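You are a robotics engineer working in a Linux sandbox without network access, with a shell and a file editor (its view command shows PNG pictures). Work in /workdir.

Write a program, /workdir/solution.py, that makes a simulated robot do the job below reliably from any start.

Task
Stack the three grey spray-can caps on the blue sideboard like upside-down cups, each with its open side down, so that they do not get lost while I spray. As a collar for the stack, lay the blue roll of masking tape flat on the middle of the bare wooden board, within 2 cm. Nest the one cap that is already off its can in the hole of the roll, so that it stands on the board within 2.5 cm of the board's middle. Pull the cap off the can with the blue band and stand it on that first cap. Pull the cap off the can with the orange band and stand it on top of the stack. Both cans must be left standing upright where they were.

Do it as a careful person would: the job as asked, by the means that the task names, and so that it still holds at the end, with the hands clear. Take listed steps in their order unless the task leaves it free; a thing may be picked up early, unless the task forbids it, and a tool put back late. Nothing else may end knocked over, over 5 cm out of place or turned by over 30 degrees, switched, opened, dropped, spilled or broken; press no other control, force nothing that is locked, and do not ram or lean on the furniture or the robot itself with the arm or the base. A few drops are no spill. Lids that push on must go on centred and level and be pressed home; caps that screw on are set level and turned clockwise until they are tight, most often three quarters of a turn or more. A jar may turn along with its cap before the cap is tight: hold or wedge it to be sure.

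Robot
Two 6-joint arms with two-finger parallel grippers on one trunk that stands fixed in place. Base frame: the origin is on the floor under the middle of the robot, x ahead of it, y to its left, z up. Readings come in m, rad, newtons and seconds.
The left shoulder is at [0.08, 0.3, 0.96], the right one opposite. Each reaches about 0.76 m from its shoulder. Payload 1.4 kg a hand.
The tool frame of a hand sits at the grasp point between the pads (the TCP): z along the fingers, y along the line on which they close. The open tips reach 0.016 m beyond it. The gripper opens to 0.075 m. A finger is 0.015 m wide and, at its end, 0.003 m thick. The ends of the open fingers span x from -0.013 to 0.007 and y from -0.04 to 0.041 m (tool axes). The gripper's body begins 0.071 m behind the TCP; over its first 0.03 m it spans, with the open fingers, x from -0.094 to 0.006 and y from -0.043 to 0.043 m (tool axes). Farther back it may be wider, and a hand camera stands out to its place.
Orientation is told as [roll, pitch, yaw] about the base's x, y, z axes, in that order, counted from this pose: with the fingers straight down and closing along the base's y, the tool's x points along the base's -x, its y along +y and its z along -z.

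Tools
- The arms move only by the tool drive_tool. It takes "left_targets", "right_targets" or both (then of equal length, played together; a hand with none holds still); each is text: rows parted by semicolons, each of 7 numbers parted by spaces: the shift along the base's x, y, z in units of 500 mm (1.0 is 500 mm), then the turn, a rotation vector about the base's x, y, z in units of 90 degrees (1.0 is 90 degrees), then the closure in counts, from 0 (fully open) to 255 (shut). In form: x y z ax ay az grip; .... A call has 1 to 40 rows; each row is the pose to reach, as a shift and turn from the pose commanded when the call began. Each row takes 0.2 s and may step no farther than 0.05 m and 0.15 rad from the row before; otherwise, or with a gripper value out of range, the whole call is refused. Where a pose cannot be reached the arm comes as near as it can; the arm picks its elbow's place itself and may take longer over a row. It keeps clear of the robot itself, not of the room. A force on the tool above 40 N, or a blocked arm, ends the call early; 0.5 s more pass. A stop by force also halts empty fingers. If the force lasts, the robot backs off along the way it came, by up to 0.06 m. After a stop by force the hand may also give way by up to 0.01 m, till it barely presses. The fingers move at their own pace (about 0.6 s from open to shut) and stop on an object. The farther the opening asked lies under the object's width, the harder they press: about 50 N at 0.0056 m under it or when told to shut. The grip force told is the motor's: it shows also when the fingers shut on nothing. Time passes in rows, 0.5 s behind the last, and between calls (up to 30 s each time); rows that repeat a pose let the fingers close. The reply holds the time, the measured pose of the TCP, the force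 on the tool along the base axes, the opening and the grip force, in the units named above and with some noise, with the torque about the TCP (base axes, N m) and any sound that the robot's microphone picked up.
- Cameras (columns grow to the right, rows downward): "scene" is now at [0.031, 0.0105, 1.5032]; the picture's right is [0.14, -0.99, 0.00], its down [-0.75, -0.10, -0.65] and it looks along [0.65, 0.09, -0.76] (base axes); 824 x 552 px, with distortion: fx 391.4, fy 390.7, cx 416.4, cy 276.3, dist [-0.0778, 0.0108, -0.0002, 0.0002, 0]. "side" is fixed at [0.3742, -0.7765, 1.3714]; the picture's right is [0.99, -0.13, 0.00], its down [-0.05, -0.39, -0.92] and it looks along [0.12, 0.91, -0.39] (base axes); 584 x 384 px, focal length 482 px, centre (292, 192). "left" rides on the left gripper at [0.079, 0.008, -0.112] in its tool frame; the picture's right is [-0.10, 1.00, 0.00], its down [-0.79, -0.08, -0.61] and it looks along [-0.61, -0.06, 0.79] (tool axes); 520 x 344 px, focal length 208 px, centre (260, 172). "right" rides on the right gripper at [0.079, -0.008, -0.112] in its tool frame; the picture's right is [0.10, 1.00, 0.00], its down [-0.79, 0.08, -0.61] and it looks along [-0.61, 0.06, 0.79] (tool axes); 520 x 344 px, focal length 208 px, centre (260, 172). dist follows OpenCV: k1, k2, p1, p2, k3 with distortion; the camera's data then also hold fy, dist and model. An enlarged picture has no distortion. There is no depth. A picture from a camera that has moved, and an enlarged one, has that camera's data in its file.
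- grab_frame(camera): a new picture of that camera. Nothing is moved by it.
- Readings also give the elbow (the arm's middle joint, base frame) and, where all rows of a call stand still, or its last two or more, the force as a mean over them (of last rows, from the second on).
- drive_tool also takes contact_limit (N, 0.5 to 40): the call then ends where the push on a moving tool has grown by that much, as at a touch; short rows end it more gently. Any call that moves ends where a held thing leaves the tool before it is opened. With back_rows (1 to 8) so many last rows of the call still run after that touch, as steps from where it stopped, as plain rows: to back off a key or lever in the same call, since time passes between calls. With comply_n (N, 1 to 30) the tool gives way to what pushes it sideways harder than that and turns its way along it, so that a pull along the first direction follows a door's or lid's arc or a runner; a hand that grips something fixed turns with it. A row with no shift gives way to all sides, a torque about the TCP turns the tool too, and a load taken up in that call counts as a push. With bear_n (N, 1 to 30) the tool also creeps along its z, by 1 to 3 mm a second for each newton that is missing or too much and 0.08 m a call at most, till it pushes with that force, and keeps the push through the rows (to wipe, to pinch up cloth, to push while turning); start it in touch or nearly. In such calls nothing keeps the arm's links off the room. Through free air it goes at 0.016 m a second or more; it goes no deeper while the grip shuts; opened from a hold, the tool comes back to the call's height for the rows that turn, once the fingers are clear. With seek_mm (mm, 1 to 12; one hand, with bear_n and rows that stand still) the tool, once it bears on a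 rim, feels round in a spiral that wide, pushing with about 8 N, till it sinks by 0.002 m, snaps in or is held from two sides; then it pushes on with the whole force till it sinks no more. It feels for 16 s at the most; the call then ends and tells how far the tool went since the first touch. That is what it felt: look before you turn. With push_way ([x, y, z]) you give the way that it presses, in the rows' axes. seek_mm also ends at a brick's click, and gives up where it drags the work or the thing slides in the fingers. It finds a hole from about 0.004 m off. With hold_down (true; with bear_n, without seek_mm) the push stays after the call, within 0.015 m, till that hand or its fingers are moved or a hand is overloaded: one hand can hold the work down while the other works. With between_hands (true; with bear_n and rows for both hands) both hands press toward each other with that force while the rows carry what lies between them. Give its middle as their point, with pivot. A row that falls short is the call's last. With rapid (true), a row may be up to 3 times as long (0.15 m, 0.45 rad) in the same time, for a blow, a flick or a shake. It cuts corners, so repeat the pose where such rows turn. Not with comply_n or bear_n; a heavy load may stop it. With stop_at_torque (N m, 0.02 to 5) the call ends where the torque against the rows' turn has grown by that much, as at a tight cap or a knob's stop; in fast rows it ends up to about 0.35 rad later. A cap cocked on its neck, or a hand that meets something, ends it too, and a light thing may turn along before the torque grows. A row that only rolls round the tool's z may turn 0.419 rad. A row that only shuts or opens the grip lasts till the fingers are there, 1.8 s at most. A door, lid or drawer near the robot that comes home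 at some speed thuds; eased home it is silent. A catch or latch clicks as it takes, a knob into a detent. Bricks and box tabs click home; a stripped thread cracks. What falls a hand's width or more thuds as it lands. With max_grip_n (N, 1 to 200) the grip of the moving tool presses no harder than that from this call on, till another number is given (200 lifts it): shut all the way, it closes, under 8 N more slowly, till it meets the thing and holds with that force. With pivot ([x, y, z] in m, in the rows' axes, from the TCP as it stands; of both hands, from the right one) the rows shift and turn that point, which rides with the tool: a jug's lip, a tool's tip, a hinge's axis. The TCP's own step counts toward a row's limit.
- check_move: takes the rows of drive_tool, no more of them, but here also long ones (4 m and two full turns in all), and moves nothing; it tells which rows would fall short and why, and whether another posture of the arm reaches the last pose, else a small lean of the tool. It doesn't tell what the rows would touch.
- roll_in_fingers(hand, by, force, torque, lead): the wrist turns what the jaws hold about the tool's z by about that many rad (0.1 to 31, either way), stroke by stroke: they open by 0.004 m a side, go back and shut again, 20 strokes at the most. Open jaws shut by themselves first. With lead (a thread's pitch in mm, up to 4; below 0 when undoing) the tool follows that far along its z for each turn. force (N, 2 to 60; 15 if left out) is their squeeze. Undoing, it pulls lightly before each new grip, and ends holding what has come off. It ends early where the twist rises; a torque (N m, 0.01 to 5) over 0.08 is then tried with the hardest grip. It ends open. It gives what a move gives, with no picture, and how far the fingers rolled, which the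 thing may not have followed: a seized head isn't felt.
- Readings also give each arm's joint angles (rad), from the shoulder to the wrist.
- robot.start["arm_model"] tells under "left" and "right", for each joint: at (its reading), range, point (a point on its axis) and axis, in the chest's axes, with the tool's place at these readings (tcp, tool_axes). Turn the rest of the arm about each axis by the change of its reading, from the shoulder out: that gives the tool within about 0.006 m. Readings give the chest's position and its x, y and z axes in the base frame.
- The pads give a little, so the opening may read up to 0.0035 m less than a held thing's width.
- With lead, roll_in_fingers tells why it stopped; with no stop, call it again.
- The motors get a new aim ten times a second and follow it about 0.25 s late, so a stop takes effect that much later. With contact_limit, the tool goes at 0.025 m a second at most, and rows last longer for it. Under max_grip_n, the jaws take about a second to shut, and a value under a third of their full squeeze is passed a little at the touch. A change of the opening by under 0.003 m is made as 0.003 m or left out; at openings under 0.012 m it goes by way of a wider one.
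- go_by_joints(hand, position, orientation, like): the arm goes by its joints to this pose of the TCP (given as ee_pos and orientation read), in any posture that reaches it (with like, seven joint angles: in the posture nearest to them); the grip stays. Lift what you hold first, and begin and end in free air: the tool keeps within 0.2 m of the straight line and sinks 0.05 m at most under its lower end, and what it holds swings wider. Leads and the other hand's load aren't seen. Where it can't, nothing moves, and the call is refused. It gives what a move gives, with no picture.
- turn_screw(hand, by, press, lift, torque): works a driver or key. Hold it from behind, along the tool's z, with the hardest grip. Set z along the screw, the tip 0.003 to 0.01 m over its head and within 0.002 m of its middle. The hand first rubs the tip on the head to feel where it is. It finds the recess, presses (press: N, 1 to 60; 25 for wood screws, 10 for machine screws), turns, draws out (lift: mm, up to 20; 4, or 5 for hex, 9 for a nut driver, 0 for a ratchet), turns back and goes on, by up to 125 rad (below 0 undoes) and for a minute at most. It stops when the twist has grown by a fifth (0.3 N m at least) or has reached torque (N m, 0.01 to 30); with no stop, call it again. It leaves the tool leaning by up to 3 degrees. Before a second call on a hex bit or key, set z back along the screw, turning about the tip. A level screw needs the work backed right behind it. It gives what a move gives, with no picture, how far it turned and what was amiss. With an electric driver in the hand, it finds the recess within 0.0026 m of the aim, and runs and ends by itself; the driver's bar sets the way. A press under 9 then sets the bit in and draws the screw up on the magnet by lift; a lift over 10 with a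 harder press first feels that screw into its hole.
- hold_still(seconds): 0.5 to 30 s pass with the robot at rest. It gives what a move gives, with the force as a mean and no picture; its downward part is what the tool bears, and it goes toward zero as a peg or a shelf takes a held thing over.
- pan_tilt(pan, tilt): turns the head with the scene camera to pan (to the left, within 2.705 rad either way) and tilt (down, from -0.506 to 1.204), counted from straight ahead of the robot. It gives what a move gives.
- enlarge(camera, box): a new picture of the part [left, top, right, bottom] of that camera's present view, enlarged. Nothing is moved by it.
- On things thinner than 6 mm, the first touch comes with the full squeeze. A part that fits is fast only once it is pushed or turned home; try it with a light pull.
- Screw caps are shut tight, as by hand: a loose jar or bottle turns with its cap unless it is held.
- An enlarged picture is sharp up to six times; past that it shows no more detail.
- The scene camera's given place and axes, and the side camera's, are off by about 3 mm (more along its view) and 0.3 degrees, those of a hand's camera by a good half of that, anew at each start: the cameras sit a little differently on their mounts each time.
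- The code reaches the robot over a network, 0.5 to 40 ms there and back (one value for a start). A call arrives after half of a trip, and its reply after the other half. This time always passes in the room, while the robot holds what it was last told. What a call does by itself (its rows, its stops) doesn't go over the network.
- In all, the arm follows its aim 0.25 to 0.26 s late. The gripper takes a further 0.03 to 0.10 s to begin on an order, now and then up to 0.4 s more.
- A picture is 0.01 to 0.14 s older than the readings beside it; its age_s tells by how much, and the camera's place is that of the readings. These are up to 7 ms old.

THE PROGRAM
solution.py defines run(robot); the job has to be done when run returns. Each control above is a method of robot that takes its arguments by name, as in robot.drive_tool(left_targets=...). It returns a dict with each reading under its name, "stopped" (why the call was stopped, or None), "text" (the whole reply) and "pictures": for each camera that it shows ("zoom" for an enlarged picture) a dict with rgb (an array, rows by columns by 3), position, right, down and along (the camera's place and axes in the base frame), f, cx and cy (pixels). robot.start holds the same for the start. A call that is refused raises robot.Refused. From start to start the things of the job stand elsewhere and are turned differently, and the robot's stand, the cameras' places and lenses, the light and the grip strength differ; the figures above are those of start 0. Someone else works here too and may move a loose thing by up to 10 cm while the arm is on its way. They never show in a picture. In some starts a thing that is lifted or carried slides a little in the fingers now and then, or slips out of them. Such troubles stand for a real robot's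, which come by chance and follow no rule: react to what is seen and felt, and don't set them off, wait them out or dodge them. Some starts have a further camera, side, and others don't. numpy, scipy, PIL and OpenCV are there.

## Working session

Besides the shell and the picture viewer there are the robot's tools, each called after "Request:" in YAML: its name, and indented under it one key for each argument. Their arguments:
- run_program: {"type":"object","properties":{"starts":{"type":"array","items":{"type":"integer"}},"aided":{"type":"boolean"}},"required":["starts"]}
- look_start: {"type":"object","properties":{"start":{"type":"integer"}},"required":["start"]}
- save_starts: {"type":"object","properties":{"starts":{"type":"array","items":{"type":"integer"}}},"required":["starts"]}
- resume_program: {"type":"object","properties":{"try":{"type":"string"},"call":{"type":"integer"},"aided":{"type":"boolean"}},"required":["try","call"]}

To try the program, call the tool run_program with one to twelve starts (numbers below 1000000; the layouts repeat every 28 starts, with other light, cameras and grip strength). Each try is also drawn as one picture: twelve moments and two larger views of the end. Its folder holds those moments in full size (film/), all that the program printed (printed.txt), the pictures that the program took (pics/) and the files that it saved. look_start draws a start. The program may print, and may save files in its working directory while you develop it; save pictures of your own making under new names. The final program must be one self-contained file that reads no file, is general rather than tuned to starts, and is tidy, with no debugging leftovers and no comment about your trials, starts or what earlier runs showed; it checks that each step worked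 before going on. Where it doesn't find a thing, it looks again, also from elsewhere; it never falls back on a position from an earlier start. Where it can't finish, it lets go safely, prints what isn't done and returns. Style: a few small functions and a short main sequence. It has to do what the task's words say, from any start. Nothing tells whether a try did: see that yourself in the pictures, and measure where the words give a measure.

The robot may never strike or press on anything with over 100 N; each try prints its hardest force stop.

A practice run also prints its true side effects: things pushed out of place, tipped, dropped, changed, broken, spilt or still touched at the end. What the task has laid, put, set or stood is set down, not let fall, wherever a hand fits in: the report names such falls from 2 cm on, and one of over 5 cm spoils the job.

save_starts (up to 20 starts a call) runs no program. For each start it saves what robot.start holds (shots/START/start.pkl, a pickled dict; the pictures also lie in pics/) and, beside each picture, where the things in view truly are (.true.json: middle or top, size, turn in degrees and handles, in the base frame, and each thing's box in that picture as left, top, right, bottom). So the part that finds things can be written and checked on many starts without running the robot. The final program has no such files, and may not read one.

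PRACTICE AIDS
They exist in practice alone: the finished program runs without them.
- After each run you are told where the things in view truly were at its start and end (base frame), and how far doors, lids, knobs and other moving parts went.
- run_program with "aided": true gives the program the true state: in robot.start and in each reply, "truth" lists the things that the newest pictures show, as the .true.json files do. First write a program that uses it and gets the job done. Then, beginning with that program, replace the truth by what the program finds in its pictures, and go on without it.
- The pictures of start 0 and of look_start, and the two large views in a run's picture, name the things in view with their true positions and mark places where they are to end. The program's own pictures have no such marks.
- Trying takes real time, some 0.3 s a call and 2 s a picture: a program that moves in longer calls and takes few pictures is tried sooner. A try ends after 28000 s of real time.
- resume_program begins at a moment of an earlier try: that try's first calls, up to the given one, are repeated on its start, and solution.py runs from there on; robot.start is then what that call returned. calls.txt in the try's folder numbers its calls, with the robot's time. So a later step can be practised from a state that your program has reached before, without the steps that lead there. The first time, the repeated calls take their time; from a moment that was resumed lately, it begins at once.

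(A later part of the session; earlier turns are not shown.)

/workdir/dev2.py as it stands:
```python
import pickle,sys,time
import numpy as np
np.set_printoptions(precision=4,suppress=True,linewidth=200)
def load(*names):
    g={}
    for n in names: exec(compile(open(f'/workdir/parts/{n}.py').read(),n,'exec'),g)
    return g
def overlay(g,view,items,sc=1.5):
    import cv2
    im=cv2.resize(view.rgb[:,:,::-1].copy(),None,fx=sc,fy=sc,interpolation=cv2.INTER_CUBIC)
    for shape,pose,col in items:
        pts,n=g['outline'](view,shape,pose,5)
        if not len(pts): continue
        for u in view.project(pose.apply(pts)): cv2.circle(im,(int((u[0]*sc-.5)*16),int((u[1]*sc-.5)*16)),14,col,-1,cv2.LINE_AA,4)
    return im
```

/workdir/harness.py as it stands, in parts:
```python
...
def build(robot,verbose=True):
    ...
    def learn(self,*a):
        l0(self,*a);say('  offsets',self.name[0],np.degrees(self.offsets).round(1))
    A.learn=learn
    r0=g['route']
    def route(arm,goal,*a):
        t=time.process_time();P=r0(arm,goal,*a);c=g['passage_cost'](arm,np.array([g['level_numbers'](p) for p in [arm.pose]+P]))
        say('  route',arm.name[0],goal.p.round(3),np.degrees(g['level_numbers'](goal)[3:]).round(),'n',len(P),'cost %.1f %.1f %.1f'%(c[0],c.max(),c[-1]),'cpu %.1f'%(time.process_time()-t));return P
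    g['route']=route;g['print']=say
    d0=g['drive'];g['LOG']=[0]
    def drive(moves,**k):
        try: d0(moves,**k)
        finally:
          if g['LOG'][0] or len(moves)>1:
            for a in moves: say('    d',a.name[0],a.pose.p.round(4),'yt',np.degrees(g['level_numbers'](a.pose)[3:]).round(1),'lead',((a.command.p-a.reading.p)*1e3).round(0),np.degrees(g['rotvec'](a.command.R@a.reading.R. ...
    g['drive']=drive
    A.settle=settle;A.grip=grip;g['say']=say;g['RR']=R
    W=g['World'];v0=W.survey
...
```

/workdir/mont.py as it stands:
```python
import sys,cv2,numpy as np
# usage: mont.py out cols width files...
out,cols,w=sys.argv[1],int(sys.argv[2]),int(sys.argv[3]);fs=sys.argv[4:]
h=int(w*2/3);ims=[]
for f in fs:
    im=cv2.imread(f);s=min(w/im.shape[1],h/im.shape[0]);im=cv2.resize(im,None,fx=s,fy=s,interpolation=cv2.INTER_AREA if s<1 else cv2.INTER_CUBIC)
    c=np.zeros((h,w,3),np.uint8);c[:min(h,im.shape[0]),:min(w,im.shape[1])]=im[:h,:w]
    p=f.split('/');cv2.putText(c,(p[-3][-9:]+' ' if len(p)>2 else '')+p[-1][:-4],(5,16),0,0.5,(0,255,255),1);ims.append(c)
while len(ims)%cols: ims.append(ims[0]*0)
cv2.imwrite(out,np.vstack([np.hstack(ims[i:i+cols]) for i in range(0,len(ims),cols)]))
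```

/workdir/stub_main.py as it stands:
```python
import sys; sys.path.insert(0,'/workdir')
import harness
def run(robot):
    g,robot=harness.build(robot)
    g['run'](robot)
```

Request:
run_program:
  starts: [200,201,203,207,208,211,213,214,216,217,219,220]

```text
start 200: the program ran to its end; ended at 631 s after 489 calls; force stops 0; side effects: none; picture: runs/037_start200/film.png
truly, at the start (base frame, m): masking tape middle [0.458, 0.023, 0.812], turned 27.0 degrees; bare sample board middle [0.655, 0.04, 0.809], turned 165.0 degrees; lid middle [0.46, -0.104, 0.826], turned 90.0 degrees; spray can middle [0.491, 0.164, 0.889], turned -99.0 degrees; lid middle [0.491, 0.164, 0.973], turned -99.0 degrees; spray can middle [0.577, -0.186, 0.889], turned -125.0 degrees; lid middle [0.577, -0.186, 0.973], turned -125.0 degrees; dial middle [0.47, 0.376, 0.848], turned to 0.0 degrees (shut 0.0, open 355.0); kitchen timer middle [0.47, 0.376, 0.817], turned 90.0 degrees; hand vacuum power button middle [0.556, -0.442, 0.952], slid to -0.0 (shut 0.0, open 0.002); hand vacuum middle [0.57, -0.521, 0.876], turned 100.0 degrees; kitchen scale middle [0.66, 0.326, 0.809], turned 90.0 degrees; top sideboard drawer middle [0.524, -0.15, 0.63], slid to 0.0 (shut 0.0, open 0.308); kitchen scale tare button middle [0.746, 0.381, 0.819], slid to -0.0 (shut 0.0, open 0.002)
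truly, at the end (base frame, m): masking tape middle [0.658, 0.041, 0.83], turned 39.0 degrees; bare sample board middle [0.655, 0.04, 0.809], turned 165.0 degrees; lid middle [0.658, 0.044, 0.844], turned 132.0 degrees; spray can middle [0.494, 0.157, 0.889], turned -99.0 degrees; lid middle [0.658, 0.044, 0.895], turned 107.0 degrees; spray can middle [0.574, -0.187, 0.889], turned -4.0 degrees; lid middle [0.659, 0.043, 0.947], turned 123.0 degrees; hand vacuum power button middle [0.556, -0.442, 0.952], slid to -0.0 (shut 0.0, open 0.002); dial middle [0.47, 0.376, 0.848], turned to 0.0 degrees (shut 0.0, open 355.0); kitchen timer middle [0.47, 0.376, 0.817], turned 90.0 degrees; hand vacuum middle [0.57, -0.521, 0.876], turned 100.0 degrees
truly, parts that move: dial turns from 0 (shut) to 355 (open) degrees: 0 at the start, 0 to 0 on the way, 0 at the end; hand vacuum power button slides from 0 (shut) to 2 (open) mm: -0 at the start, -0 to -0 on the way, -0 at the end; top sideboard drawer slides from 0 (shut) to 308 (open) mm: 0 at the start, 0 to 0 on the way, 0 at the end; kitchen scale tare button slides from 0 (shut) to 2 (open) mm: -0 at the start, -0 to -0 on the way, -0 at the end
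Setback: the right arm did not get there.
Setback: the can has slid in the fingers.
The caps are stacked in the roll and both cans are in their places.

start 201: the program ran to its end; ended at 742 s after 590 calls; force stops 0; side effects: none; picture: runs/037_start201/film.png
truly, at the start (base frame, m): masking tape middle [0.445, 0.148, 0.812], turned 115.0 degrees; bare sample board middle [0.731, -0.073, 0.809], turned 101.0 degrees; lid middle [0.503, -0.03, 0.826], turned 90.0 degrees; spray can middle [0.472, 0.29, 0.889], turned 139.0 degrees; lid middle [0.472, 0.29, 0.973], turned 139.0 degrees; spray can middle [0.527, -0.163, 0.889], turned -160.0 degrees; lid middle [0.527, -0.163, 0.973], turned -160.0 degrees; hand vacuum middle [0.57, -0.521, 0.876], turned 100.0 degrees; top sideboard drawer middle [0.524, -0.15, 0.63], slid to 0.0 (shut 0.0, open 0.308); kitchen scale middle [0.703, 0.4, 0.809], turned 90.0 degrees
truly, at the end (base frame, m): masking tape middle [0.736, -0.077, 0.83], turned 61.0 degrees; bare sample board middle [0.731, -0.073, 0.809], turned 101.0 degrees; lid middle [0.736, -0.078, 0.844], turned 77.0 degrees; spray can middle [0.472, 0.292, 0.889], turned 138.0 degrees; lid middle [0.735, -0.079, 0.895], turned 29.0 degrees; spray can middle [0.511, -0.16, 0.889], turned -166.0 degrees; lid middle [0.737, -0.077, 0.947], turned -29.0 degrees; hand vacuum power button middle [0.556, -0.442, 0.952], slid to -0.0 (shut 0.0, open 0.002); dial middle [0.513, 0.45, 0.848], turned to 0.0 degrees (shut 0.0, open 355.0); kitchen timer middle [0.513, 0.45, 0.817], turned 90.0 degrees; hand vacuum middle [0.57, -0.521, 0.876], turned 100.0 degrees
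truly, parts that move: top sideboard drawer slides from 0 (shut) to 308 (open) mm: 0 at the start, 0 to 0 on the way, 0 at the end; dial turns from 0 (shut) to 355 (open) degrees: 0 at the start, 0 to 0 on the way, 0 at the end; hand vacuum power button slides from 0 (shut) to 2 (open) mm: -0 at the start, -0 to -0 on the way, -0 at the end; left sideboard door turns from 0 (shut) to 108 (open) degrees: 0 at the start, 0 to 0 on the way, 0 at the end; kitchen scale tare button slides from 0 (shut) to 2 (open) mm: -0 at the start, -0 to -0 on the way, -0 at the end
The caps are stacked in the roll and both cans are in their places.

start 203: the program ran to its end; ended at 500 s after 408 calls; force stops 0; side effects: none; picture: runs/037_start203/film.png
truly, at the start (base frame, m): masking tape middle [0.392, 0.026, 0.812], turned -177.0 degrees; bare sample board middle [0.619, 0.082, 0.809], turned 80.0 degrees; lid middle [0.41, -0.078, 0.826], turned 90.0 degrees; spray can middle [0.389, 0.293, 0.889], turned -77.0 degrees; lid middle [0.389, 0.293, 0.973], turned -77.0 degrees; spray can middle [0.517, -0.133, 0.889], turned -66.0 degrees; lid middle [0.517, -0.133, 0.973], turned -66.0 degrees; dial middle [0.42, 0.402, 0.848], turned to 0.0 degrees (shut 0.0, open 355.0); kitchen timer middle [0.42, 0.402, 0.817], turned 90.0 degrees; hand vacuum middle [0.52, -0.471, 0.876], turned 100.0 degrees; kitchen scale middle [0.61, 0.352, 0.809], turned 90.0 degrees; kitchen scale tare button middle [0.696, 0.407, 0.819], slid to -0.0 (shut 0.0, open 0.002); top sideboard drawer middle [0.474, -0.1, 0.63], slid to 0.0 (shut 0.0, open 0.308)
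truly, at the end (base frame, m): masking tape middle [0.624, 0.081, 0.83], turned -156.0 degrees; bare sample board middle [0.619, 0.082, 0.809], turned 80.0 degrees; lid middle [0.624, 0.083, 0.844], turned 116.0 degrees; spray can middle [0.387, 0.287, 0.889], turned -76.0 degrees; lid middle [0.625, 0.086, 0.895], turned 112.0 degrees; spray can middle [0.518, -0.134, 0.889], turned -66.0 degrees; lid middle [0.625, 0.087, 0.947], turned 108.0 degrees; hand vacuum power button middle [0.506, -0.392, 0.952], slid to -0.0 (shut 0.0, open 0.002); dial middle [0.42, 0.402, 0.848], turned to 0.0 degrees (shut 0.0, open 355.0); kitchen timer middle [0.42, 0.402, 0.817], turned 90.0 degrees; hand vacuum middle [0.52, -0.471, 0.876], turned 100.0 degrees; kitchen scale middle [0.61, 0.352, 0.809], turned 90.0 degrees
truly, parts that move: dial turns from 0 (shut) to 355 (open) degrees: 0 at the start, 0 to 0 on the way, 0 at the end; kitchen scale tare button slides from 0 (shut) to 2 (open) mm: -0 at the start, -0 to -0 on the way, -0 at the end; top sideboard drawer slides from 0 (shut) to 308 (open) mm: 0 at the start, 0 to 0 on the way, 0 at the end; hand vacuum power button slides from 0 (shut) to 2 (open) mm: -0 at the start, -0 to -0 on the way, -0 at the end
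The caps are stacked in the roll and both cans are in their places.

start 207: the program ran to its end; ended at 522 s after 430 calls; force stops 0; side effects: none; picture: runs/037_start207/film.png
truly, at the start (base frame, m): masking tape middle [0.431, 0.038, 0.812], turned -172.0 degrees; bare sample board middle [0.648, 0.01, 0.809], turned 140.0 degrees; lid middle [0.41, -0.112, 0.826], turned 90.0 degrees; spray can middle [0.41, 0.246, 0.889], turned -69.0 degrees; lid middle [0.41, 0.246, 0.973], turned -69.0 degrees; spray can middle [0.547, -0.209, 0.889], turned 38.0 degrees; lid middle [0.547, -0.209, 0.973], turned 38.0 degrees; dial middle [0.42, 0.368, 0.848], turned to 0.0 degrees (shut 0.0, open 355.0); kitchen timer middle [0.42, 0.368, 0.817], turned 90.0 degrees; kitchen scale middle [0.61, 0.318, 0.809], turned 90.0 degrees; kitchen scale tare button middle [0.696, 0.373, 0.819], slid to -0.0 (shut 0.0, open 0.002); top sideboard drawer middle [0.474, -0.3, 0.63], slid to 0.0 (shut 0.0, open 0.308); hand vacuum power button middle [0.506, -0.592, 0.952], slid to -0.0 (shut 0.0, open 0.002); hand vacuum middle [0.52, -0.671, 0.876], turned 100.0 degrees
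truly, at the end (base frame, m): masking tape middle [0.653, 0.009, 0.83], turned -177.0 degrees; bare sample board middle [0.648, 0.01, 0.809], turned 140.0 degrees; lid middle [0.653, 0.009, 0.844], turned 114.0 degrees; spray can middle [0.41, 0.244, 0.889], turned -69.0 degrees; lid middle [0.651, 0.01, 0.895], turned 114.0 degrees; spray can middle [0.547, -0.209, 0.889], turned 37.0 degrees; lid middle [0.653, 0.009, 0.947], turned 161.0 degrees; dial middle [0.42, 0.368, 0.848], turned to 0.0 degrees (shut 0.0, open 355.0); kitchen timer middle [0.42, 0.368, 0.817], turned 90.0 degrees; hand vacuum power button middle [0.506, -0.592, 0.952], slid to -0.0 (shut 0.0, open 0.002); hand vacuum middle [0.52, -0.671, 0.876], turned 100.0 degrees; kitchen scale middle [0.61, 0.318, 0.809], turned 90.0 degrees
truly, parts that move: dial turns from 0 (shut) to 355 (open) degrees: 0 at the start, 0 to 0 on the way, 0 at the end; kitchen scale tare button slides from 0 (shut) to 2 (open) mm: -0 at the start, -0 to -0 on the way, -0 at the end; top sideboard drawer slides from 0 (shut) to 308 (open) mm: 0 at the start, 0 to 0 on the way, 0 at the end; hand vacuum power button slides from 0 (shut) to 2 (open) mm: -0 at the start, -0 to -0 on the way, -0 at the end; left sideboard door turns from 0 (shut) to 108 (open) degrees: 0 at the start, 0 to 0 on the way, 0 at the end
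The caps are stacked in the roll and both cans are in their places.

start 208: the program ran to its end; ended at 630 s after 534 calls; force stops 0; side effects: none; picture: runs/037_start208/film.png
truly, at the start (base frame, m): masking tape middle [0.455, -0.076, 0.812], turned -37.0 degrees; bare sample board middle [0.669, -0.146, 0.809], turned -6.0 degrees; lid middle [0.46, -0.21, 0.826], turned 90.0 degrees; spray can middle [0.623, 0.053, 0.889], turned 110.0 degrees; lid middle [0.623, 0.053, 0.973], turned 110.0 degrees; spray can middle [0.549, -0.312, 0.889], turned 95.0 degrees; lid middle [0.549, -0.312, 0.973], turned 95.0 degrees; dial middle [0.47, 0.27, 0.848], turned to 0.0 degrees (shut 0.0, open 355.0); kitchen timer middle [0.47, 0.27, 0.817], turned 90.0 degrees; kitchen scale middle [0.66, 0.22, 0.809], turned 90.0 degrees; hand vacuum middle [0.57, -0.571, 0.876], turned 100.0 degrees; top sideboard drawer middle [0.524, -0.2, 0.63], slid to 0.0 (shut 0.0, open 0.308); kitchen scale tare button middle [0.746, 0.275, 0.819], slid to -0.0 (shut 0.0, open 0.002)
truly, at the end (base frame, m): masking tape middle [0.673, -0.146, 0.83], turned -43.0 degrees; bare sample board middle [0.669, -0.146, 0.809], turned -6.0 degrees; lid middle [0.674, -0.145, 0.844], turned 92.0 degrees; spray can middle [0.622, 0.051, 0.889], turned 111.0 degrees; lid middle [0.674, -0.144, 0.895], turned -26.0 degrees; spray can middle [0.55, -0.31, 0.889], turned 95.0 degrees; lid middle [0.676, -0.143, 0.947], turned -178.0 degrees; hand vacuum power button middle [0.556, -0.492, 0.952], slid to -0.0 (shut 0.0, open 0.002); dial middle [0.47, 0.27, 0.848], turned to 0.0 degrees (shut 0.0, open 355.0); kitchen timer middle [0.47, 0.27, 0.817], turned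 90.0 degrees; hand vacuum middle [0.57, -0.571, 0.876], turned 100.0 degrees
truly, parts that move: dial turns from 0 (shut) to 355 (open) degrees: 0 at the start, 0 to 0 on the way, 0 at the end; top sideboard drawer slides from 0 (shut) to 308 (open) mm: 0 at the start, 0 to 0 on the way, 0 at the end; kitchen scale tare button slides from 0 (shut) to 2 (open) mm: -0 at the start, -0 to -0 on the way, -0 at the end; hand vacuum power button slides from 0 (shut) to 2 (open) mm: -0 at the start, -0 to -0 on the way, -0 at the end
The caps are stacked in the roll and both cans are in their places.

start 211: the program ran to its end; ended at 585 s after 468 calls; force stops 0; side effects: none; picture: runs/037_start211/film.png
truly, at the start (base frame, m): masking tape middle [0.48, 0.057, 0.812], turned 62.0 degrees; bare sample board middle [0.687, 0.102, 0.809], turned -92.0 degrees; lid middle [0.46, -0.065, 0.826], turned 90.0 degrees; spray can middle [0.481, 0.187, 0.889], turned 16.0 degrees; lid middle [0.481, 0.187, 0.973], turned 16.0 degrees; spray can middle [0.607, -0.122, 0.889], turned 89.0 degrees; lid middle [0.607, -0.122, 0.973], turned 89.0 degrees; dial middle [0.47, 0.415, 0.848], turned to 0.0 degrees (shut 0.0, open 355.0); kitchen timer middle [0.47, 0.415, 0.817], turned 90.0 degrees; hand vacuum middle [0.57, -0.521, 0.876], turned 100.0 degrees; kitchen scale middle [0.66, 0.365, 0.809], turned 90.0 degrees; top sideboard drawer middle [0.524, -0.15, 0.63], slid to 0.0 (shut 0.0, open 0.308)
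truly, at the end (base frame, m): masking tape middle [0.691, 0.102, 0.83], turned 92.0 degrees; bare sample board middle [0.687, 0.102, 0.809], turned -92.0 degrees; lid middle [0.692, 0.103, 0.844], turned 129.0 degrees; spray can middle [0.482, 0.182, 0.889], turned 15.0 degrees; lid middle [0.69, 0.107, 0.895], turned -107.0 degrees; spray can middle [0.606, -0.121, 0.889], turned 88.0 degrees; lid middle [0.694, 0.105, 0.947], turned -137.0 degrees; dial middle [0.47, 0.415, 0.848], turned to 0.0 degrees (shut 0.0, open 355.0); hand vacuum power button middle [0.556, -0.442, 0.952], slid to -0.0 (shut 0.0, open 0.002); kitchen timer middle [0.47, 0.415, 0.817], turned 90.0 degrees; hand vacuum middle [0.57, -0.521, 0.876], turned 100.0 degrees; kitchen scale middle [0.66, 0.365, 0.809], turned 90.0 degrees
truly, parts that move: dial turns from 0 (shut) to 355 (open) degrees: 0 at the start, 0 to 0 on the way, 0 at the end; top sideboard drawer slides from 0 (shut) to 308 (open) mm: 0 at the start, 0 to 0 on the way, 0 at the end; hand vacuum power button slides from 0 (shut) to 2 (open) mm: -0 at the start, -0 to -0 on the way, -0 at the end; kitchen scale tare button slides from 0 (shut) to 2 (open) mm: -0 at the start, -0 to -0 on the way, -0 at the end
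The caps are stacked in the roll and both cans are in their places.

start 213: the program ran to its end; ended at 510 s after 402 calls; force stops 0; side effects: none; picture: runs/037_start213/film.png
truly, at the start (base frame, m): masking tape middle [0.438, -0.008, 0.812], turned 9.0 degrees; bare sample board middle [0.653, 0.007, 0.809], turned 170.0 degrees; lid middle [0.46, -0.124, 0.826], turned 90.0 degrees; spray can middle [0.445, 0.172, 0.889], turned -154.0 degrees; lid middle [0.445, 0.172, 0.973], turned -154.0 degrees; spray can middle [0.519, -0.261, 0.889], turned -162.0 degrees; lid middle [0.519, -0.261, 0.973], turned -162.0 degrees; dial middle [0.47, 0.356, 0.848], turned to 0.0 degrees (shut 0.0, open 355.0); kitchen timer middle [0.47, 0.356, 0.817], turned 90.0 degrees; kitchen scale middle [0.66, 0.306, 0.809], turned 90.0 degrees; hand vacuum power button middle [0.556, -0.442, 0.952], slid to -0.0 (shut 0.0, open 0.002); hand vacuum middle [0.57, -0.521, 0.876], turned 100.0 degrees; kitchen scale tare button middle [0.746, 0.361, 0.819], slid to -0.0 (shut 0.0, open 0.002); top sideboard drawer middle [0.524, -0.15, 0.63], slid to 0.0 (shut 0.0, open 0.308)
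truly, at the end (base frame, m): masking tape middle [0.656, 0.003, 0.83], turned 16.0 degrees; bare sample board middle [0.653, 0.007, 0.809], turned 170.0 degrees; lid middle [0.655, 0.002, 0.844], turned 126.0 degrees; spray can middle [0.445, 0.168, 0.889], turned -154.0 degrees; lid middle [0.657, 0.0, 0.895], turned 40.0 degrees; spray can middle [0.516, -0.254, 0.889], turned -164.0 degrees; lid middle [0.658, 0.0, 0.947], turned 6.0 degrees; hand vacuum power button middle [0.556, -0.442, 0.952], slid to -0.0 (shut 0.0, open 0.002); dial middle [0.47, 0.356, 0.848], turned to 0.0 degrees (shut 0.0, open 355.0); kitchen timer middle [0.47, 0.356, 0.817], turned 90.0 degrees; hand vacuum middle [0.57, -0.521, 0.876], turned 100.0 degrees
truly, parts that move: dial turns from 0 (shut) to 355 (open) degrees: 0 at the start, 0 to 0 on the way, 0 at the end; hand vacuum power button slides from 0 (shut) to 2 (open) mm: -0 at the start, -0 to -0 on the way, -0 at the end; kitchen scale tare button slides from 0 (shut) to 2 (open) mm: -0 at the start, -0 to -0 on the way, -0 at the end; top sideboard drawer slides from 0 (shut) to 308 (open) mm: 0 at the start, 0 to 0 on the way, 0 at the end
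The caps are stacked in the roll and both cans are in their places.

start 214: the program ran to its end; ended at 171 s after 142 calls; force stops 0; side effects: masking tape doesn't lie flat; picture: runs/037_start214/film.png
truly, at the start (base frame, m): masking tape middle [0.47, 0.069, 0.812], turned 90.0 degrees; bare sample board middle [0.654, 0.066, 0.809], turned 15.0 degrees; lid middle [0.46, -0.061, 0.826], turned 90.0 degrees; spray can middle [0.474, 0.186, 0.889], turned 122.0 degrees; lid middle [0.474, 0.186, 0.973], turned 122.0 degrees; spray can middle [0.415, -0.207, 0.889], turned -85.0 degrees; lid middle [0.415, -0.207, 0.973], turned -85.0 degrees; dial middle [0.47, 0.419, 0.848], turned to 0.0 degrees (shut 0.0, open 355.0); kitchen timer middle [0.47, 0.419, 0.817], turned 90.0 degrees; hand vacuum middle [0.57, -0.421, 0.876], turned 100.0 degrees; hand vacuum power button middle [0.556, -0.342, 0.952], slid to -0.0 (shut 0.0, open 0.002); kitchen scale middle [0.66, 0.369, 0.809], turned 90.0 degrees
truly, at the end (base frame, m): masking tape middle [0.519, 0.058, 0.823], turned 66.0 degrees; bare sample board middle [0.654, 0.066, 0.809], turned 15.0 degrees; lid middle [0.46, -0.061, 0.826], turned 90.0 degrees; spray can middle [0.474, 0.186, 0.889], turned 122.0 degrees; lid middle [0.474, 0.186, 0.973], turned 122.0 degrees; spray can middle [0.415, -0.207, 0.889], turned -85.0 degrees; lid middle [0.415, -0.207, 0.973], turned -85.0 degrees; dial middle [0.47, 0.419, 0.848], turned to 0.0 degrees (shut 0.0, open 355.0); hand vacuum power button middle [0.556, -0.342, 0.952], slid to -0.0 (shut 0.0, open 0.002); kitchen timer middle [0.47, 0.419, 0.817], turned 90.0 degrees; hand vacuum middle [0.57, -0.421, 0.876],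 turned 100.0 degrees
truly, parts that move: dial turns from 0 (shut) to 355 (open) degrees: 0 at the start, 0 to 0 on the way, 0 at the end; hand vacuum power button slides from 0 (shut) to 2 (open) mm: -0 at the start, -0 to -0 on the way, -0 at the end; top sideboard drawer slides from 0 (shut) to 308 (open) mm: 0 at the start, 0 to 0 on the way, 0 at the end; kitchen scale tare button slides from 0 (shut) to 2 (open) mm: -0 at the start, -0 to -0 on the way, -0 at the end; middle sideboard drawer slides from 0 (shut) to 308 (open) mm: 0 at the start, 0 to 0 on the way, 0 at the end
Setback: stopped in row 2 (left hand): the held thing left the tool; the commanded pose is now the measured one.
Setback: stopped in row 6 (left hand): the held thing left the tool; the commanded pose is now the measured one.
Setback: the tape was not found.
Setback: the tape was not found.
Setback: the tape was not found.
Setback: the tape was not found.
Setback: the tape was not found.
Setback: the tape was not found.
Setback: the tape was not found.
The job is not done: the roll is not on the board's middle.

start 216: the program ran to its end; ended at 516 s after 426 calls; force stops 0; side effects: none; picture: runs/037_start216/film.png
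truly, at the start (base frame, m): masking tape middle [0.404, 0.008, 0.812], turned -21.0 degrees; bare sample board middle [0.634, -0.009, 0.809], turned 40.0 degrees; lid middle [0.41, -0.123, 0.826], turned 90.0 degrees; spray can middle [0.368, 0.242, 0.889], turned -86.0 degrees; lid middle [0.368, 0.242, 0.973], turned -86.0 degrees; spray can middle [0.527, -0.204, 0.889], turned -12.0 degrees; lid middle [0.527, -0.204, 0.973], turned -12.0 degrees; dial middle [0.42, 0.357, 0.848], turned to 0.0 degrees (shut 0.0, open 355.0); kitchen timer middle [0.42, 0.357, 0.817], turned 90.0 degrees; kitchen scale middle [0.61, 0.307, 0.809], turned 90.0 degrees; hand vacuum power button middle [0.506, -0.442, 0.952], slid to -0.0 (shut 0.0, open 0.002); hand vacuum middle [0.52, -0.521, 0.876], turned 100.0 degrees; top sideboard drawer middle [0.474, -0.15, 0.63], slid to 0.0 (shut 0.0, open 0.308)
truly, at the end (base frame, m): masking tape middle [0.638, -0.008, 0.83], turned -22.0 degrees; bare sample board middle [0.634, -0.009, 0.809], turned 40.0 degrees; lid middle [0.637, -0.008, 0.844], turned 114.0 degrees; spray can middle [0.367, 0.241, 0.889], turned -91.0 degrees; lid middle [0.637, -0.009, 0.895], turned 5.0 degrees; spray can middle [0.525, -0.202, 0.889], turned -12.0 degrees; lid middle [0.639, -0.012, 0.947], turned 159.0 degrees; hand vacuum power button middle [0.506, -0.442, 0.952], slid to -0.0 (shut 0.0, open 0.002); dial middle [0.42, 0.357, 0.848], turned to 0.0 degrees (shut 0.0, open 355.0); kitchen timer middle [0.42, 0.357, 0.817], turned 90.0 degrees; hand vacuum middle [0.52, -0.521, 0.876], turned 100.0 degrees; kitchen scale middle [0.61, 0.307, 0.809], turned 90.0 degrees
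truly, parts that move: dial turns from 0 (shut) to 355 (open) degrees: 0 at the start, 0 to 0 on the way, 0 at the end; hand vacuum power button slides from 0 (shut) to 2 (open) mm: -0 at the start, -0 to -0 on the way, -0 at the end; top sideboard drawer slides from 0 (shut) to 308 (open) mm: 0 at the start, 0 to 0 on the way, 0 at the end; kitchen scale tare button slides from 0 (shut) to 2 (open) mm: -0 at the start, -0 to -0 on the way, -0 at the end
The caps are stacked in the roll and both cans are in their places.

start 217: the program ran to its end; ended at 526 s after 447 calls; force stops 0; side effects: none; picture: runs/037_start217/film.png
truly, at the start (base frame, m): masking tape middle [0.411, 0.204, 0.812], turned -15.0 degrees; bare sample board middle [0.648, 0.063, 0.809], turned -108.0 degrees; lid middle [0.41, 0.01, 0.826], turned 90.0 degrees; spray can middle [0.543, 0.246, 0.889], turned 112.0 degrees; lid middle [0.543, 0.246, 0.973], turned 112.0 degrees; spray can middle [0.429, -0.082, 0.889], turned -104.0 degrees; lid middle [0.429, -0.082, 0.973], turned -104.0 degrees; dial middle [0.42, 0.49, 0.848], turned to 0.0 degrees (shut 0.0, open 355.0); kitchen timer middle [0.42, 0.49, 0.817], turned 90.0 degrees; kitchen scale middle [0.61, 0.44, 0.809], turned 90.0 degrees; hand vacuum middle [0.52, -0.521, 0.876], turned 100.0 degrees; top sideboard drawer middle [0.474, -0.15, 0.63], slid to 0.0 (shut 0.0, open 0.308)
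truly, at the end (base frame, m): masking tape middle [0.653, 0.062, 0.83], turned -26.0 degrees; bare sample board middle [0.648, 0.063, 0.809], turned -108.0 degrees; lid middle [0.652, 0.063, 0.844], turned 108.0 degrees; spray can middle [0.541, 0.247, 0.889], turned 113.0 degrees; lid middle [0.654, 0.061, 0.895], turned -3.0 degrees; spray can middle [0.431, -0.085, 0.889], turned -104.0 degrees; lid middle [0.654, 0.061, 0.947], turned -11.0 degrees; hand vacuum power button middle [0.506, -0.442, 0.952], slid to -0.0 (shut 0.0, open 0.002); dial middle [0.42, 0.49, 0.848], turned to 0.0 degrees (shut 0.0, open 355.0); kitchen timer middle [0.42, 0.49, 0.817], turned 90.0 degrees; hand vacuum middle [0.52, -0.521, 0.876], turned 100.0 degrees; kitchen scale middle [0.61, 0.44, 0.809], turned 90.0 degrees
truly, parts that move: dial turns from 0 (shut) to 355 (open) degrees: 0 at the start, 0 to 0 on the way, 0 at the end; top sideboard drawer slides from 0 (shut) to 308 (open) mm: 0 at the start, 0 to 0 on the way, 0 at the end; hand vacuum power button slides from 0 (shut) to 2 (open) mm: -0 at the start, -0 to -0 on the way, -0 at the end; kitchen scale tare button slides from 0 (shut) to 2 (open) mm: -0 at the start, -0 to -0 on the way, -0 at the end; left sideboard door turns from 0 (shut) to 108 (open) degrees: 0 at the start, 0 to 0 on the way, 0 at the end
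The caps are stacked in the roll and both cans are in their places.

start 219: the program ran to its end; ended at 510 s after 403 calls; force stops 0; side effects: none; picture: runs/037_start219/film.png
truly, at the start (base frame, m): masking tape middle [0.421, 0.1, 0.812], turned 90.0 degrees; bare sample board middle [0.663, 0.027, 0.809], turned -9.0 degrees; lid middle [0.411, -0.03, 0.826], turned 90.0 degrees; spray can middle [0.541, 0.211, 0.889], turned 23.0 degrees; lid middle [0.541, 0.211, 0.973], turned 23.0 degrees; spray can middle [0.529, -0.199, 0.889], turned 41.0 degrees; lid middle [0.529, -0.199, 0.973], turned 41.0 degrees; dial middle [0.421, 0.45, 0.848], turned to 0.0 degrees (shut 0.0, open 355.0); kitchen timer middle [0.421, 0.45, 0.817], turned 90.0 degrees; hand vacuum power button middle [0.556, -0.442, 0.952], slid to -0.0 (shut 0.0, open 0.002); kitchen scale middle [0.611, 0.4, 0.809], turned 90.0 degrees; hand vacuum middle [0.57, -0.521, 0.876], turned 100.0 degrees; top sideboard drawer middle [0.524, -0.15, 0.63], slid to 0.0 (shut 0.0, open 0.308)
truly, at the end (base frame, m): masking tape middle [0.666, 0.027, 0.83], turned 111.0 degrees; bare sample board middle [0.663, 0.027, 0.809], turned -9.0 degrees; lid middle [0.666, 0.028, 0.844], turned 109.0 degrees; spray can middle [0.542, 0.213, 0.889], turned 23.0 degrees; lid middle [0.667, 0.028, 0.895], turned -77.0 degrees; spray can middle [0.529, -0.199, 0.889], turned 41.0 degrees; lid middle [0.669, 0.028, 0.947], turned 159.0 degrees; dial middle [0.421, 0.45, 0.848], turned to 0.0 degrees (shut 0.0, open 355.0); kitchen timer middle [0.421, 0.45, 0.817], turned 90.0 degrees; hand vacuum power button middle [0.556, -0.442, 0.952], slid to -0.0 (shut 0.0, open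 0.002); hand vacuum middle [0.57, -0.521, 0.876], turned 100.0 degrees; kitchen scale middle [0.611, 0.4, 0.809], turned 90.0 degrees
truly, parts that move: dial turns from 0 (shut) to 355 (open) degrees: 0 at the start, 0 to 0 on the way, 0 at the end; hand vacuum power button slides from 0 (shut) to 2 (open) mm: -0 at the start, -0 to -0 on the way, -0 at the end; top sideboard drawer slides from 0 (shut) to 308 (open) mm: 0 at the start, 0 to 0 on the way, 0 at the end; kitchen scale tare button slides from 0 (shut) to 2 (open) mm: -0 at the start, -0 to -0 on the way, -0 at the end; left sideboard door turns from 0 (shut) to 108 (open) degrees: 0 at the start, 0 to 0 on the way, 0 at the end
The caps are stacked in the roll and both cans are in their places.

start 220: the program ran to its end; ended at 391 s after 325 calls; force stops 0; side effects: spray paint was pushed out of place; picture: runs/037_start220/film.png
truly, at the start (base frame, m): masking tape middle [0.491, 0.142, 0.812], turned 115.0 degrees; bare sample board middle [0.698, -0.053, 0.809], turned 68.0 degrees; lid middle [0.46, -0.062, 0.826], turned 90.0 degrees; spray can middle [0.478, 0.286, 0.889], turned -48.0 degrees; lid middle [0.478, 0.286, 0.973], turned -48.0 degrees; spray can middle [0.462, -0.182, 0.889], turned 158.0 degrees; lid middle [0.462, -0.182, 0.973], turned 158.0 degrees; hand vacuum power button middle [0.556, -0.442, 0.952], slid to -0.0 (shut 0.0, open 0.002); hand vacuum middle [0.57, -0.521, 0.876], turned 100.0 degrees; top sideboard drawer middle [0.524, -0.15, 0.63], slid to 0.0 (shut 0.0, open 0.308); kitchen scale middle [0.66, 0.368, 0.809], turned 90.0 degrees
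truly, at the end (base frame, m): masking tape middle [0.693, -0.049, 0.83], turned 93.0 degrees; bare sample board middle [0.698, -0.053, 0.809], turned 68.0 degrees; lid middle [0.696, -0.053, 0.844], turned 83.0 degrees; spray can middle [0.56, 0.032, 0.889], turned -94.0 degrees; lid middle [0.56, 0.032, 0.973], turned -94.0 degrees; spray can middle [0.462, -0.182, 0.889], turned 158.0 degrees; lid middle [0.462, -0.182, 0.973], turned 158.0 degrees; dial middle [0.47, 0.418, 0.848], turned to 0.0 degrees (shut 0.0, open 355.0); kitchen timer middle [0.47, 0.418, 0.817], turned 90.0 degrees; hand vacuum power button middle [0.556, -0.442, 0.952], slid to -0.0 (shut 0.0, open 0.002); hand vacuum middle [0.57, -0.521, 0.876], turned 100.0 degrees; kitchen scale middle [0.66, 0.368, 0.809], turned 90.0 degrees
truly, parts that move: hand vacuum power button slides from 0 (shut) to 2 (open) mm: -0 at the start, -0 to -0 on the way, -0 at the end; top sideboard drawer slides from 0 (shut) to 308 (open) mm: 0 at the start, 0 to 0 on the way, 0 at the end; dial turns from 0 (shut) to 355 (open) degrees: 0 at the start, 0 to 0 on the way, 0 at the end; kitchen scale tare button slides from 0 (shut) to 2 (open) mm: -0 at the start, -0 to -0 on the way, -0 at the end; left sideboard door turns from 0 (shut) to 108 (open) degrees: 0 at the start, 0 to 0 on the way, 0 at the end
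Setback: the left arm did not get there.
Setback: the board was not found.
Setback: the board was not found.
Setback: the board was not found.
Setback: the board was not found.
Setback: the board was not found.
Setback: the board was not found.
Setback: the board was not found.
Setback: the board was not found.
The job is not done: the can with the blue band still has its cap.
```

```bash
cd /workdir; ls runs/037_start214/pics | grep png | tr '\n' ' ' | tail -c 900; echo; ls runs/037_start220/pics | grep png | tr '\n' ' ' | tail -c 1100; echo; sed -n '195,250p' runs/037_start220/calls.txt | tr '\n' ';' | cut -c1-1500
```

```text
om.png 041_zoom.png 042_zoom.png 044_scene.png 045_zoom.png 046_zoom.png 047_zoom.png 048_zoom.png 049_zoom.png 050_zoom.png 053_left.png 066_left.png 068_left.png 070_left.png 073_left.png 082_scene.png 083_zoom.png 084_zoom.png 085_zoom.png 086_zoom.png 087_zoom.png 088_zoom.png 091_left.png 093_left.png 097_left.png 099_left.png 103_left.png 111_scene.png 112_zoom.png 113_zoom.png 114_zoom.png 115_zoom.png 116_zoom.png 118_scene.png 119_zoom.png 120_zoom.png 121_zoom.png 122_zoom.png 123_zoom.png 125_scene.png 126_zoom.png 127_zoom.png 128_zoom.png 129_zoom.png 130_zoom.png 132_scene.png 133_zoom.png 134_zoom.png 135_zoom.png 136_zoom.png 137_zoom.png 139_scene.png 140_zoom.png 141_zoom.png 142_zoom.png 143_zoom.png 144_zoom.png 146_scene.png 147_zoom.png 148_zoom.png 149_zoom.png 150_zoom.png 151_zoom.png 153_scene.png 154_zoom.png 155_zoom.png 156_zoom.png 157_zoom.png 158_zoom.png 
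 121_right.png 127_right.png 133_right.png 137_right.png 139_right.png 142_right.png 145_right.png 146_right.png 160_right.png 161_right.png 164_right.png 165_right.png 168_right.png 169_right.png 183_right.png 184_right.png 198_right.png 199_right.png 213_right.png 214_right.png 228_right.png 229_right.png 242_right.png 243_right.png 259_scene.png 260_zoom.png 261_zoom.png 262_zoom.png 263_zoom.png 264_zoom.png 267_left.png 272_left.png 277_left.png 279_left.png 302_scene.png 303_zoom.png 304_zoom.png 305_zoom.png 306_zoom.png 307_zoom.png 309_scene.png 310_zoom.png 311_zoom.png 312_zoom.png 313_zoom.png 314_zoom.png 316_scene.png 317_zoom.png 318_zoom.png 319_zoom.png 320_zoom.png 321_zoom.png 323_scene.png 324_zoom.png 325_zoom.png 326_zoom.png 327_zoom.png 328_zoom.png 330_scene.png 331_zoom.png 332_zoom.png 333_zoom.png 334_zoom.png 335_zoom.png 337_scene.png 338_zoom.png 339_zoom.png 340_zoom.png 341_zoom.png 342_zoom.png 344_scene.png 345_zoom.png 346_zoom.png 347_zoom.png 348_zoom.png 349_zoom.png 351_scene.png 352_zoom.png 353_zoom.png 354_zoom.png 355_zoom.png 356_zoom.png 
195 216.0 s drive_tool;196 216.7 s drive_tool;197 217.5 s drive_tool;198 218.2 s drive_tool;199 218.9 s drive_tool;200 219.7 s drive_tool;201 220.4 s drive_tool;202 220.4 s grab_frame;203 220.5 s grab_frame;204 221.5 s drive_tool;205 222.2 s drive_tool;206 222.9 s drive_tool;207 223.6 s drive_tool;208 224.9 s drive_tool;209 225.8 s drive_tool;210 226.5 s drive_tool;211 227.2 s drive_tool;212 227.9 s drive_tool;213 228.8 s drive_tool;214 229.6 s drive_tool;215 230.3 s drive_tool;216 230.3 s grab_frame;217 230.4 s grab_frame;218 231.2 s drive_tool;219 232.0 s drive_tool;220 232.7 s drive_tool;221 233.5 s drive_tool;222 234.2 s drive_tool;223 234.9 s drive_tool;224 235.9 s drive_tool;225 236.6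 s drive_tool;226 237.3 s drive_tool;227 238.2 s drive_tool;228 241.3 s drive_tool;229 248.6 s drive_tool;230 249.6 s pan_tilt;231 249.6 s grab_frame;232 250.9 s enlarge;233 252.0 s enlarge;234 252.2 s enlarge;235 252.9 s enlarge;236 253.5 s enlarge;237 272.2 s drive_tool;238 272.2 s grab_frame;239 273.7 s drive_tool;240 274.4 s drive_tool;241 275.1 s drive_tool;242 275.8 s drive_tool;243 275.8 s grab_frame;244 276.8 s drive_tool;245 277.5 s drive_tool;246 278.2 s drive_tool;247 279.1 s drive_tool;248 279.1 s grab_frame;249 279.9 s drive_tool;250 279.9 s grab_frame;
```

View /workdir/runs/037_start220/film.png

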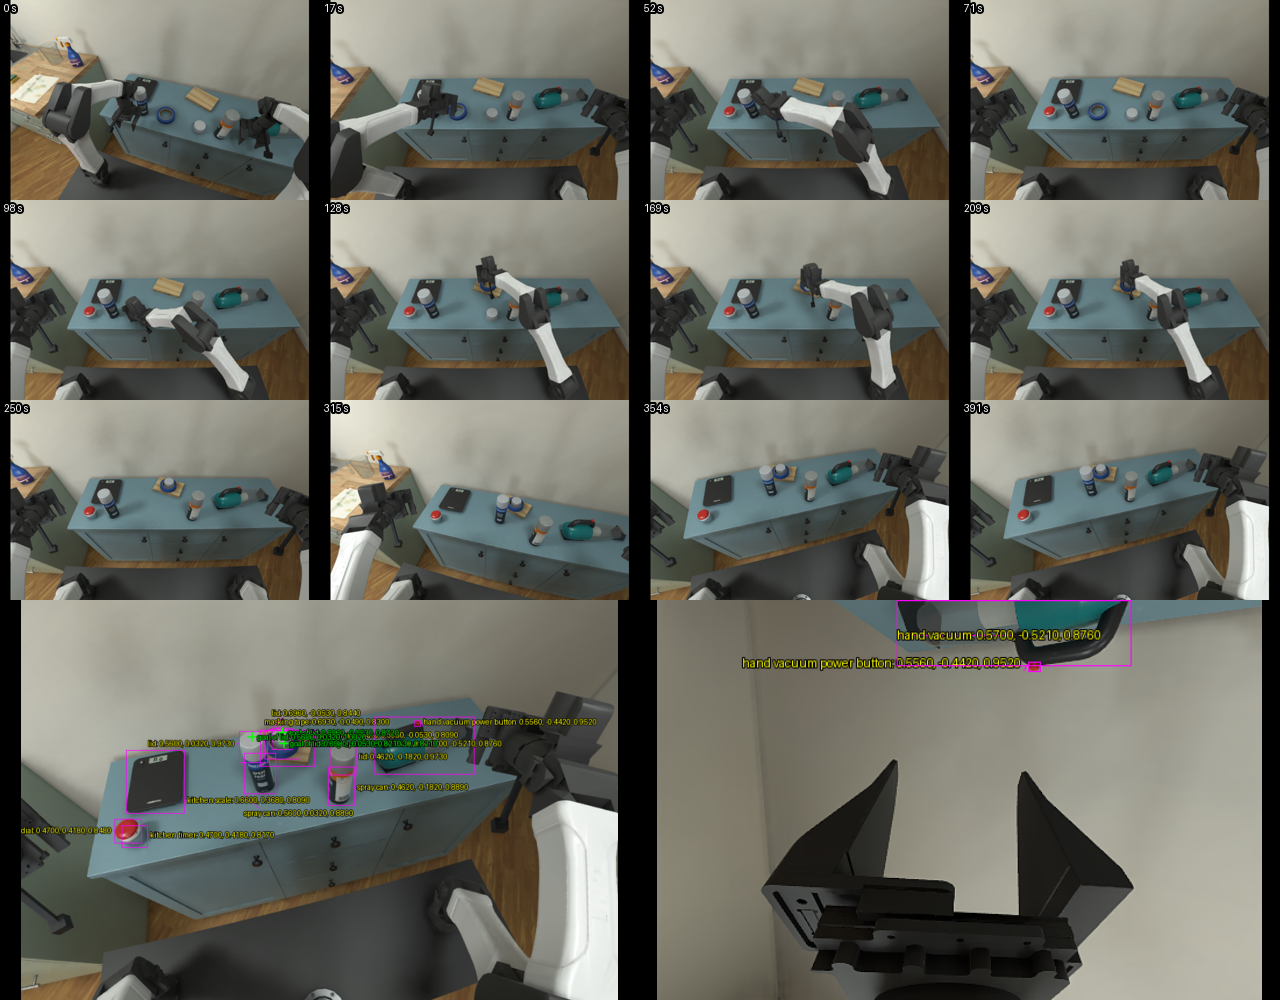

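```bash
cd /workdir && cp stub_main.py solution.py && sed -i "s/g\['LOG'\]=\[0\]/g['LOG']=[1]/" harness.py && python3 mont.py /tmp/m.png 3 520 runs/037_start214/pics/111_scene.png runs/037_start214/pics/113_zoom.png runs/037_start214/pics/114_zoom.png runs/037_start220/pics/303_zoom.png runs/037_start220/pics/304_zoom.png runs/037_start220/pics/310_zoom.png
```

```text
(no output)
```

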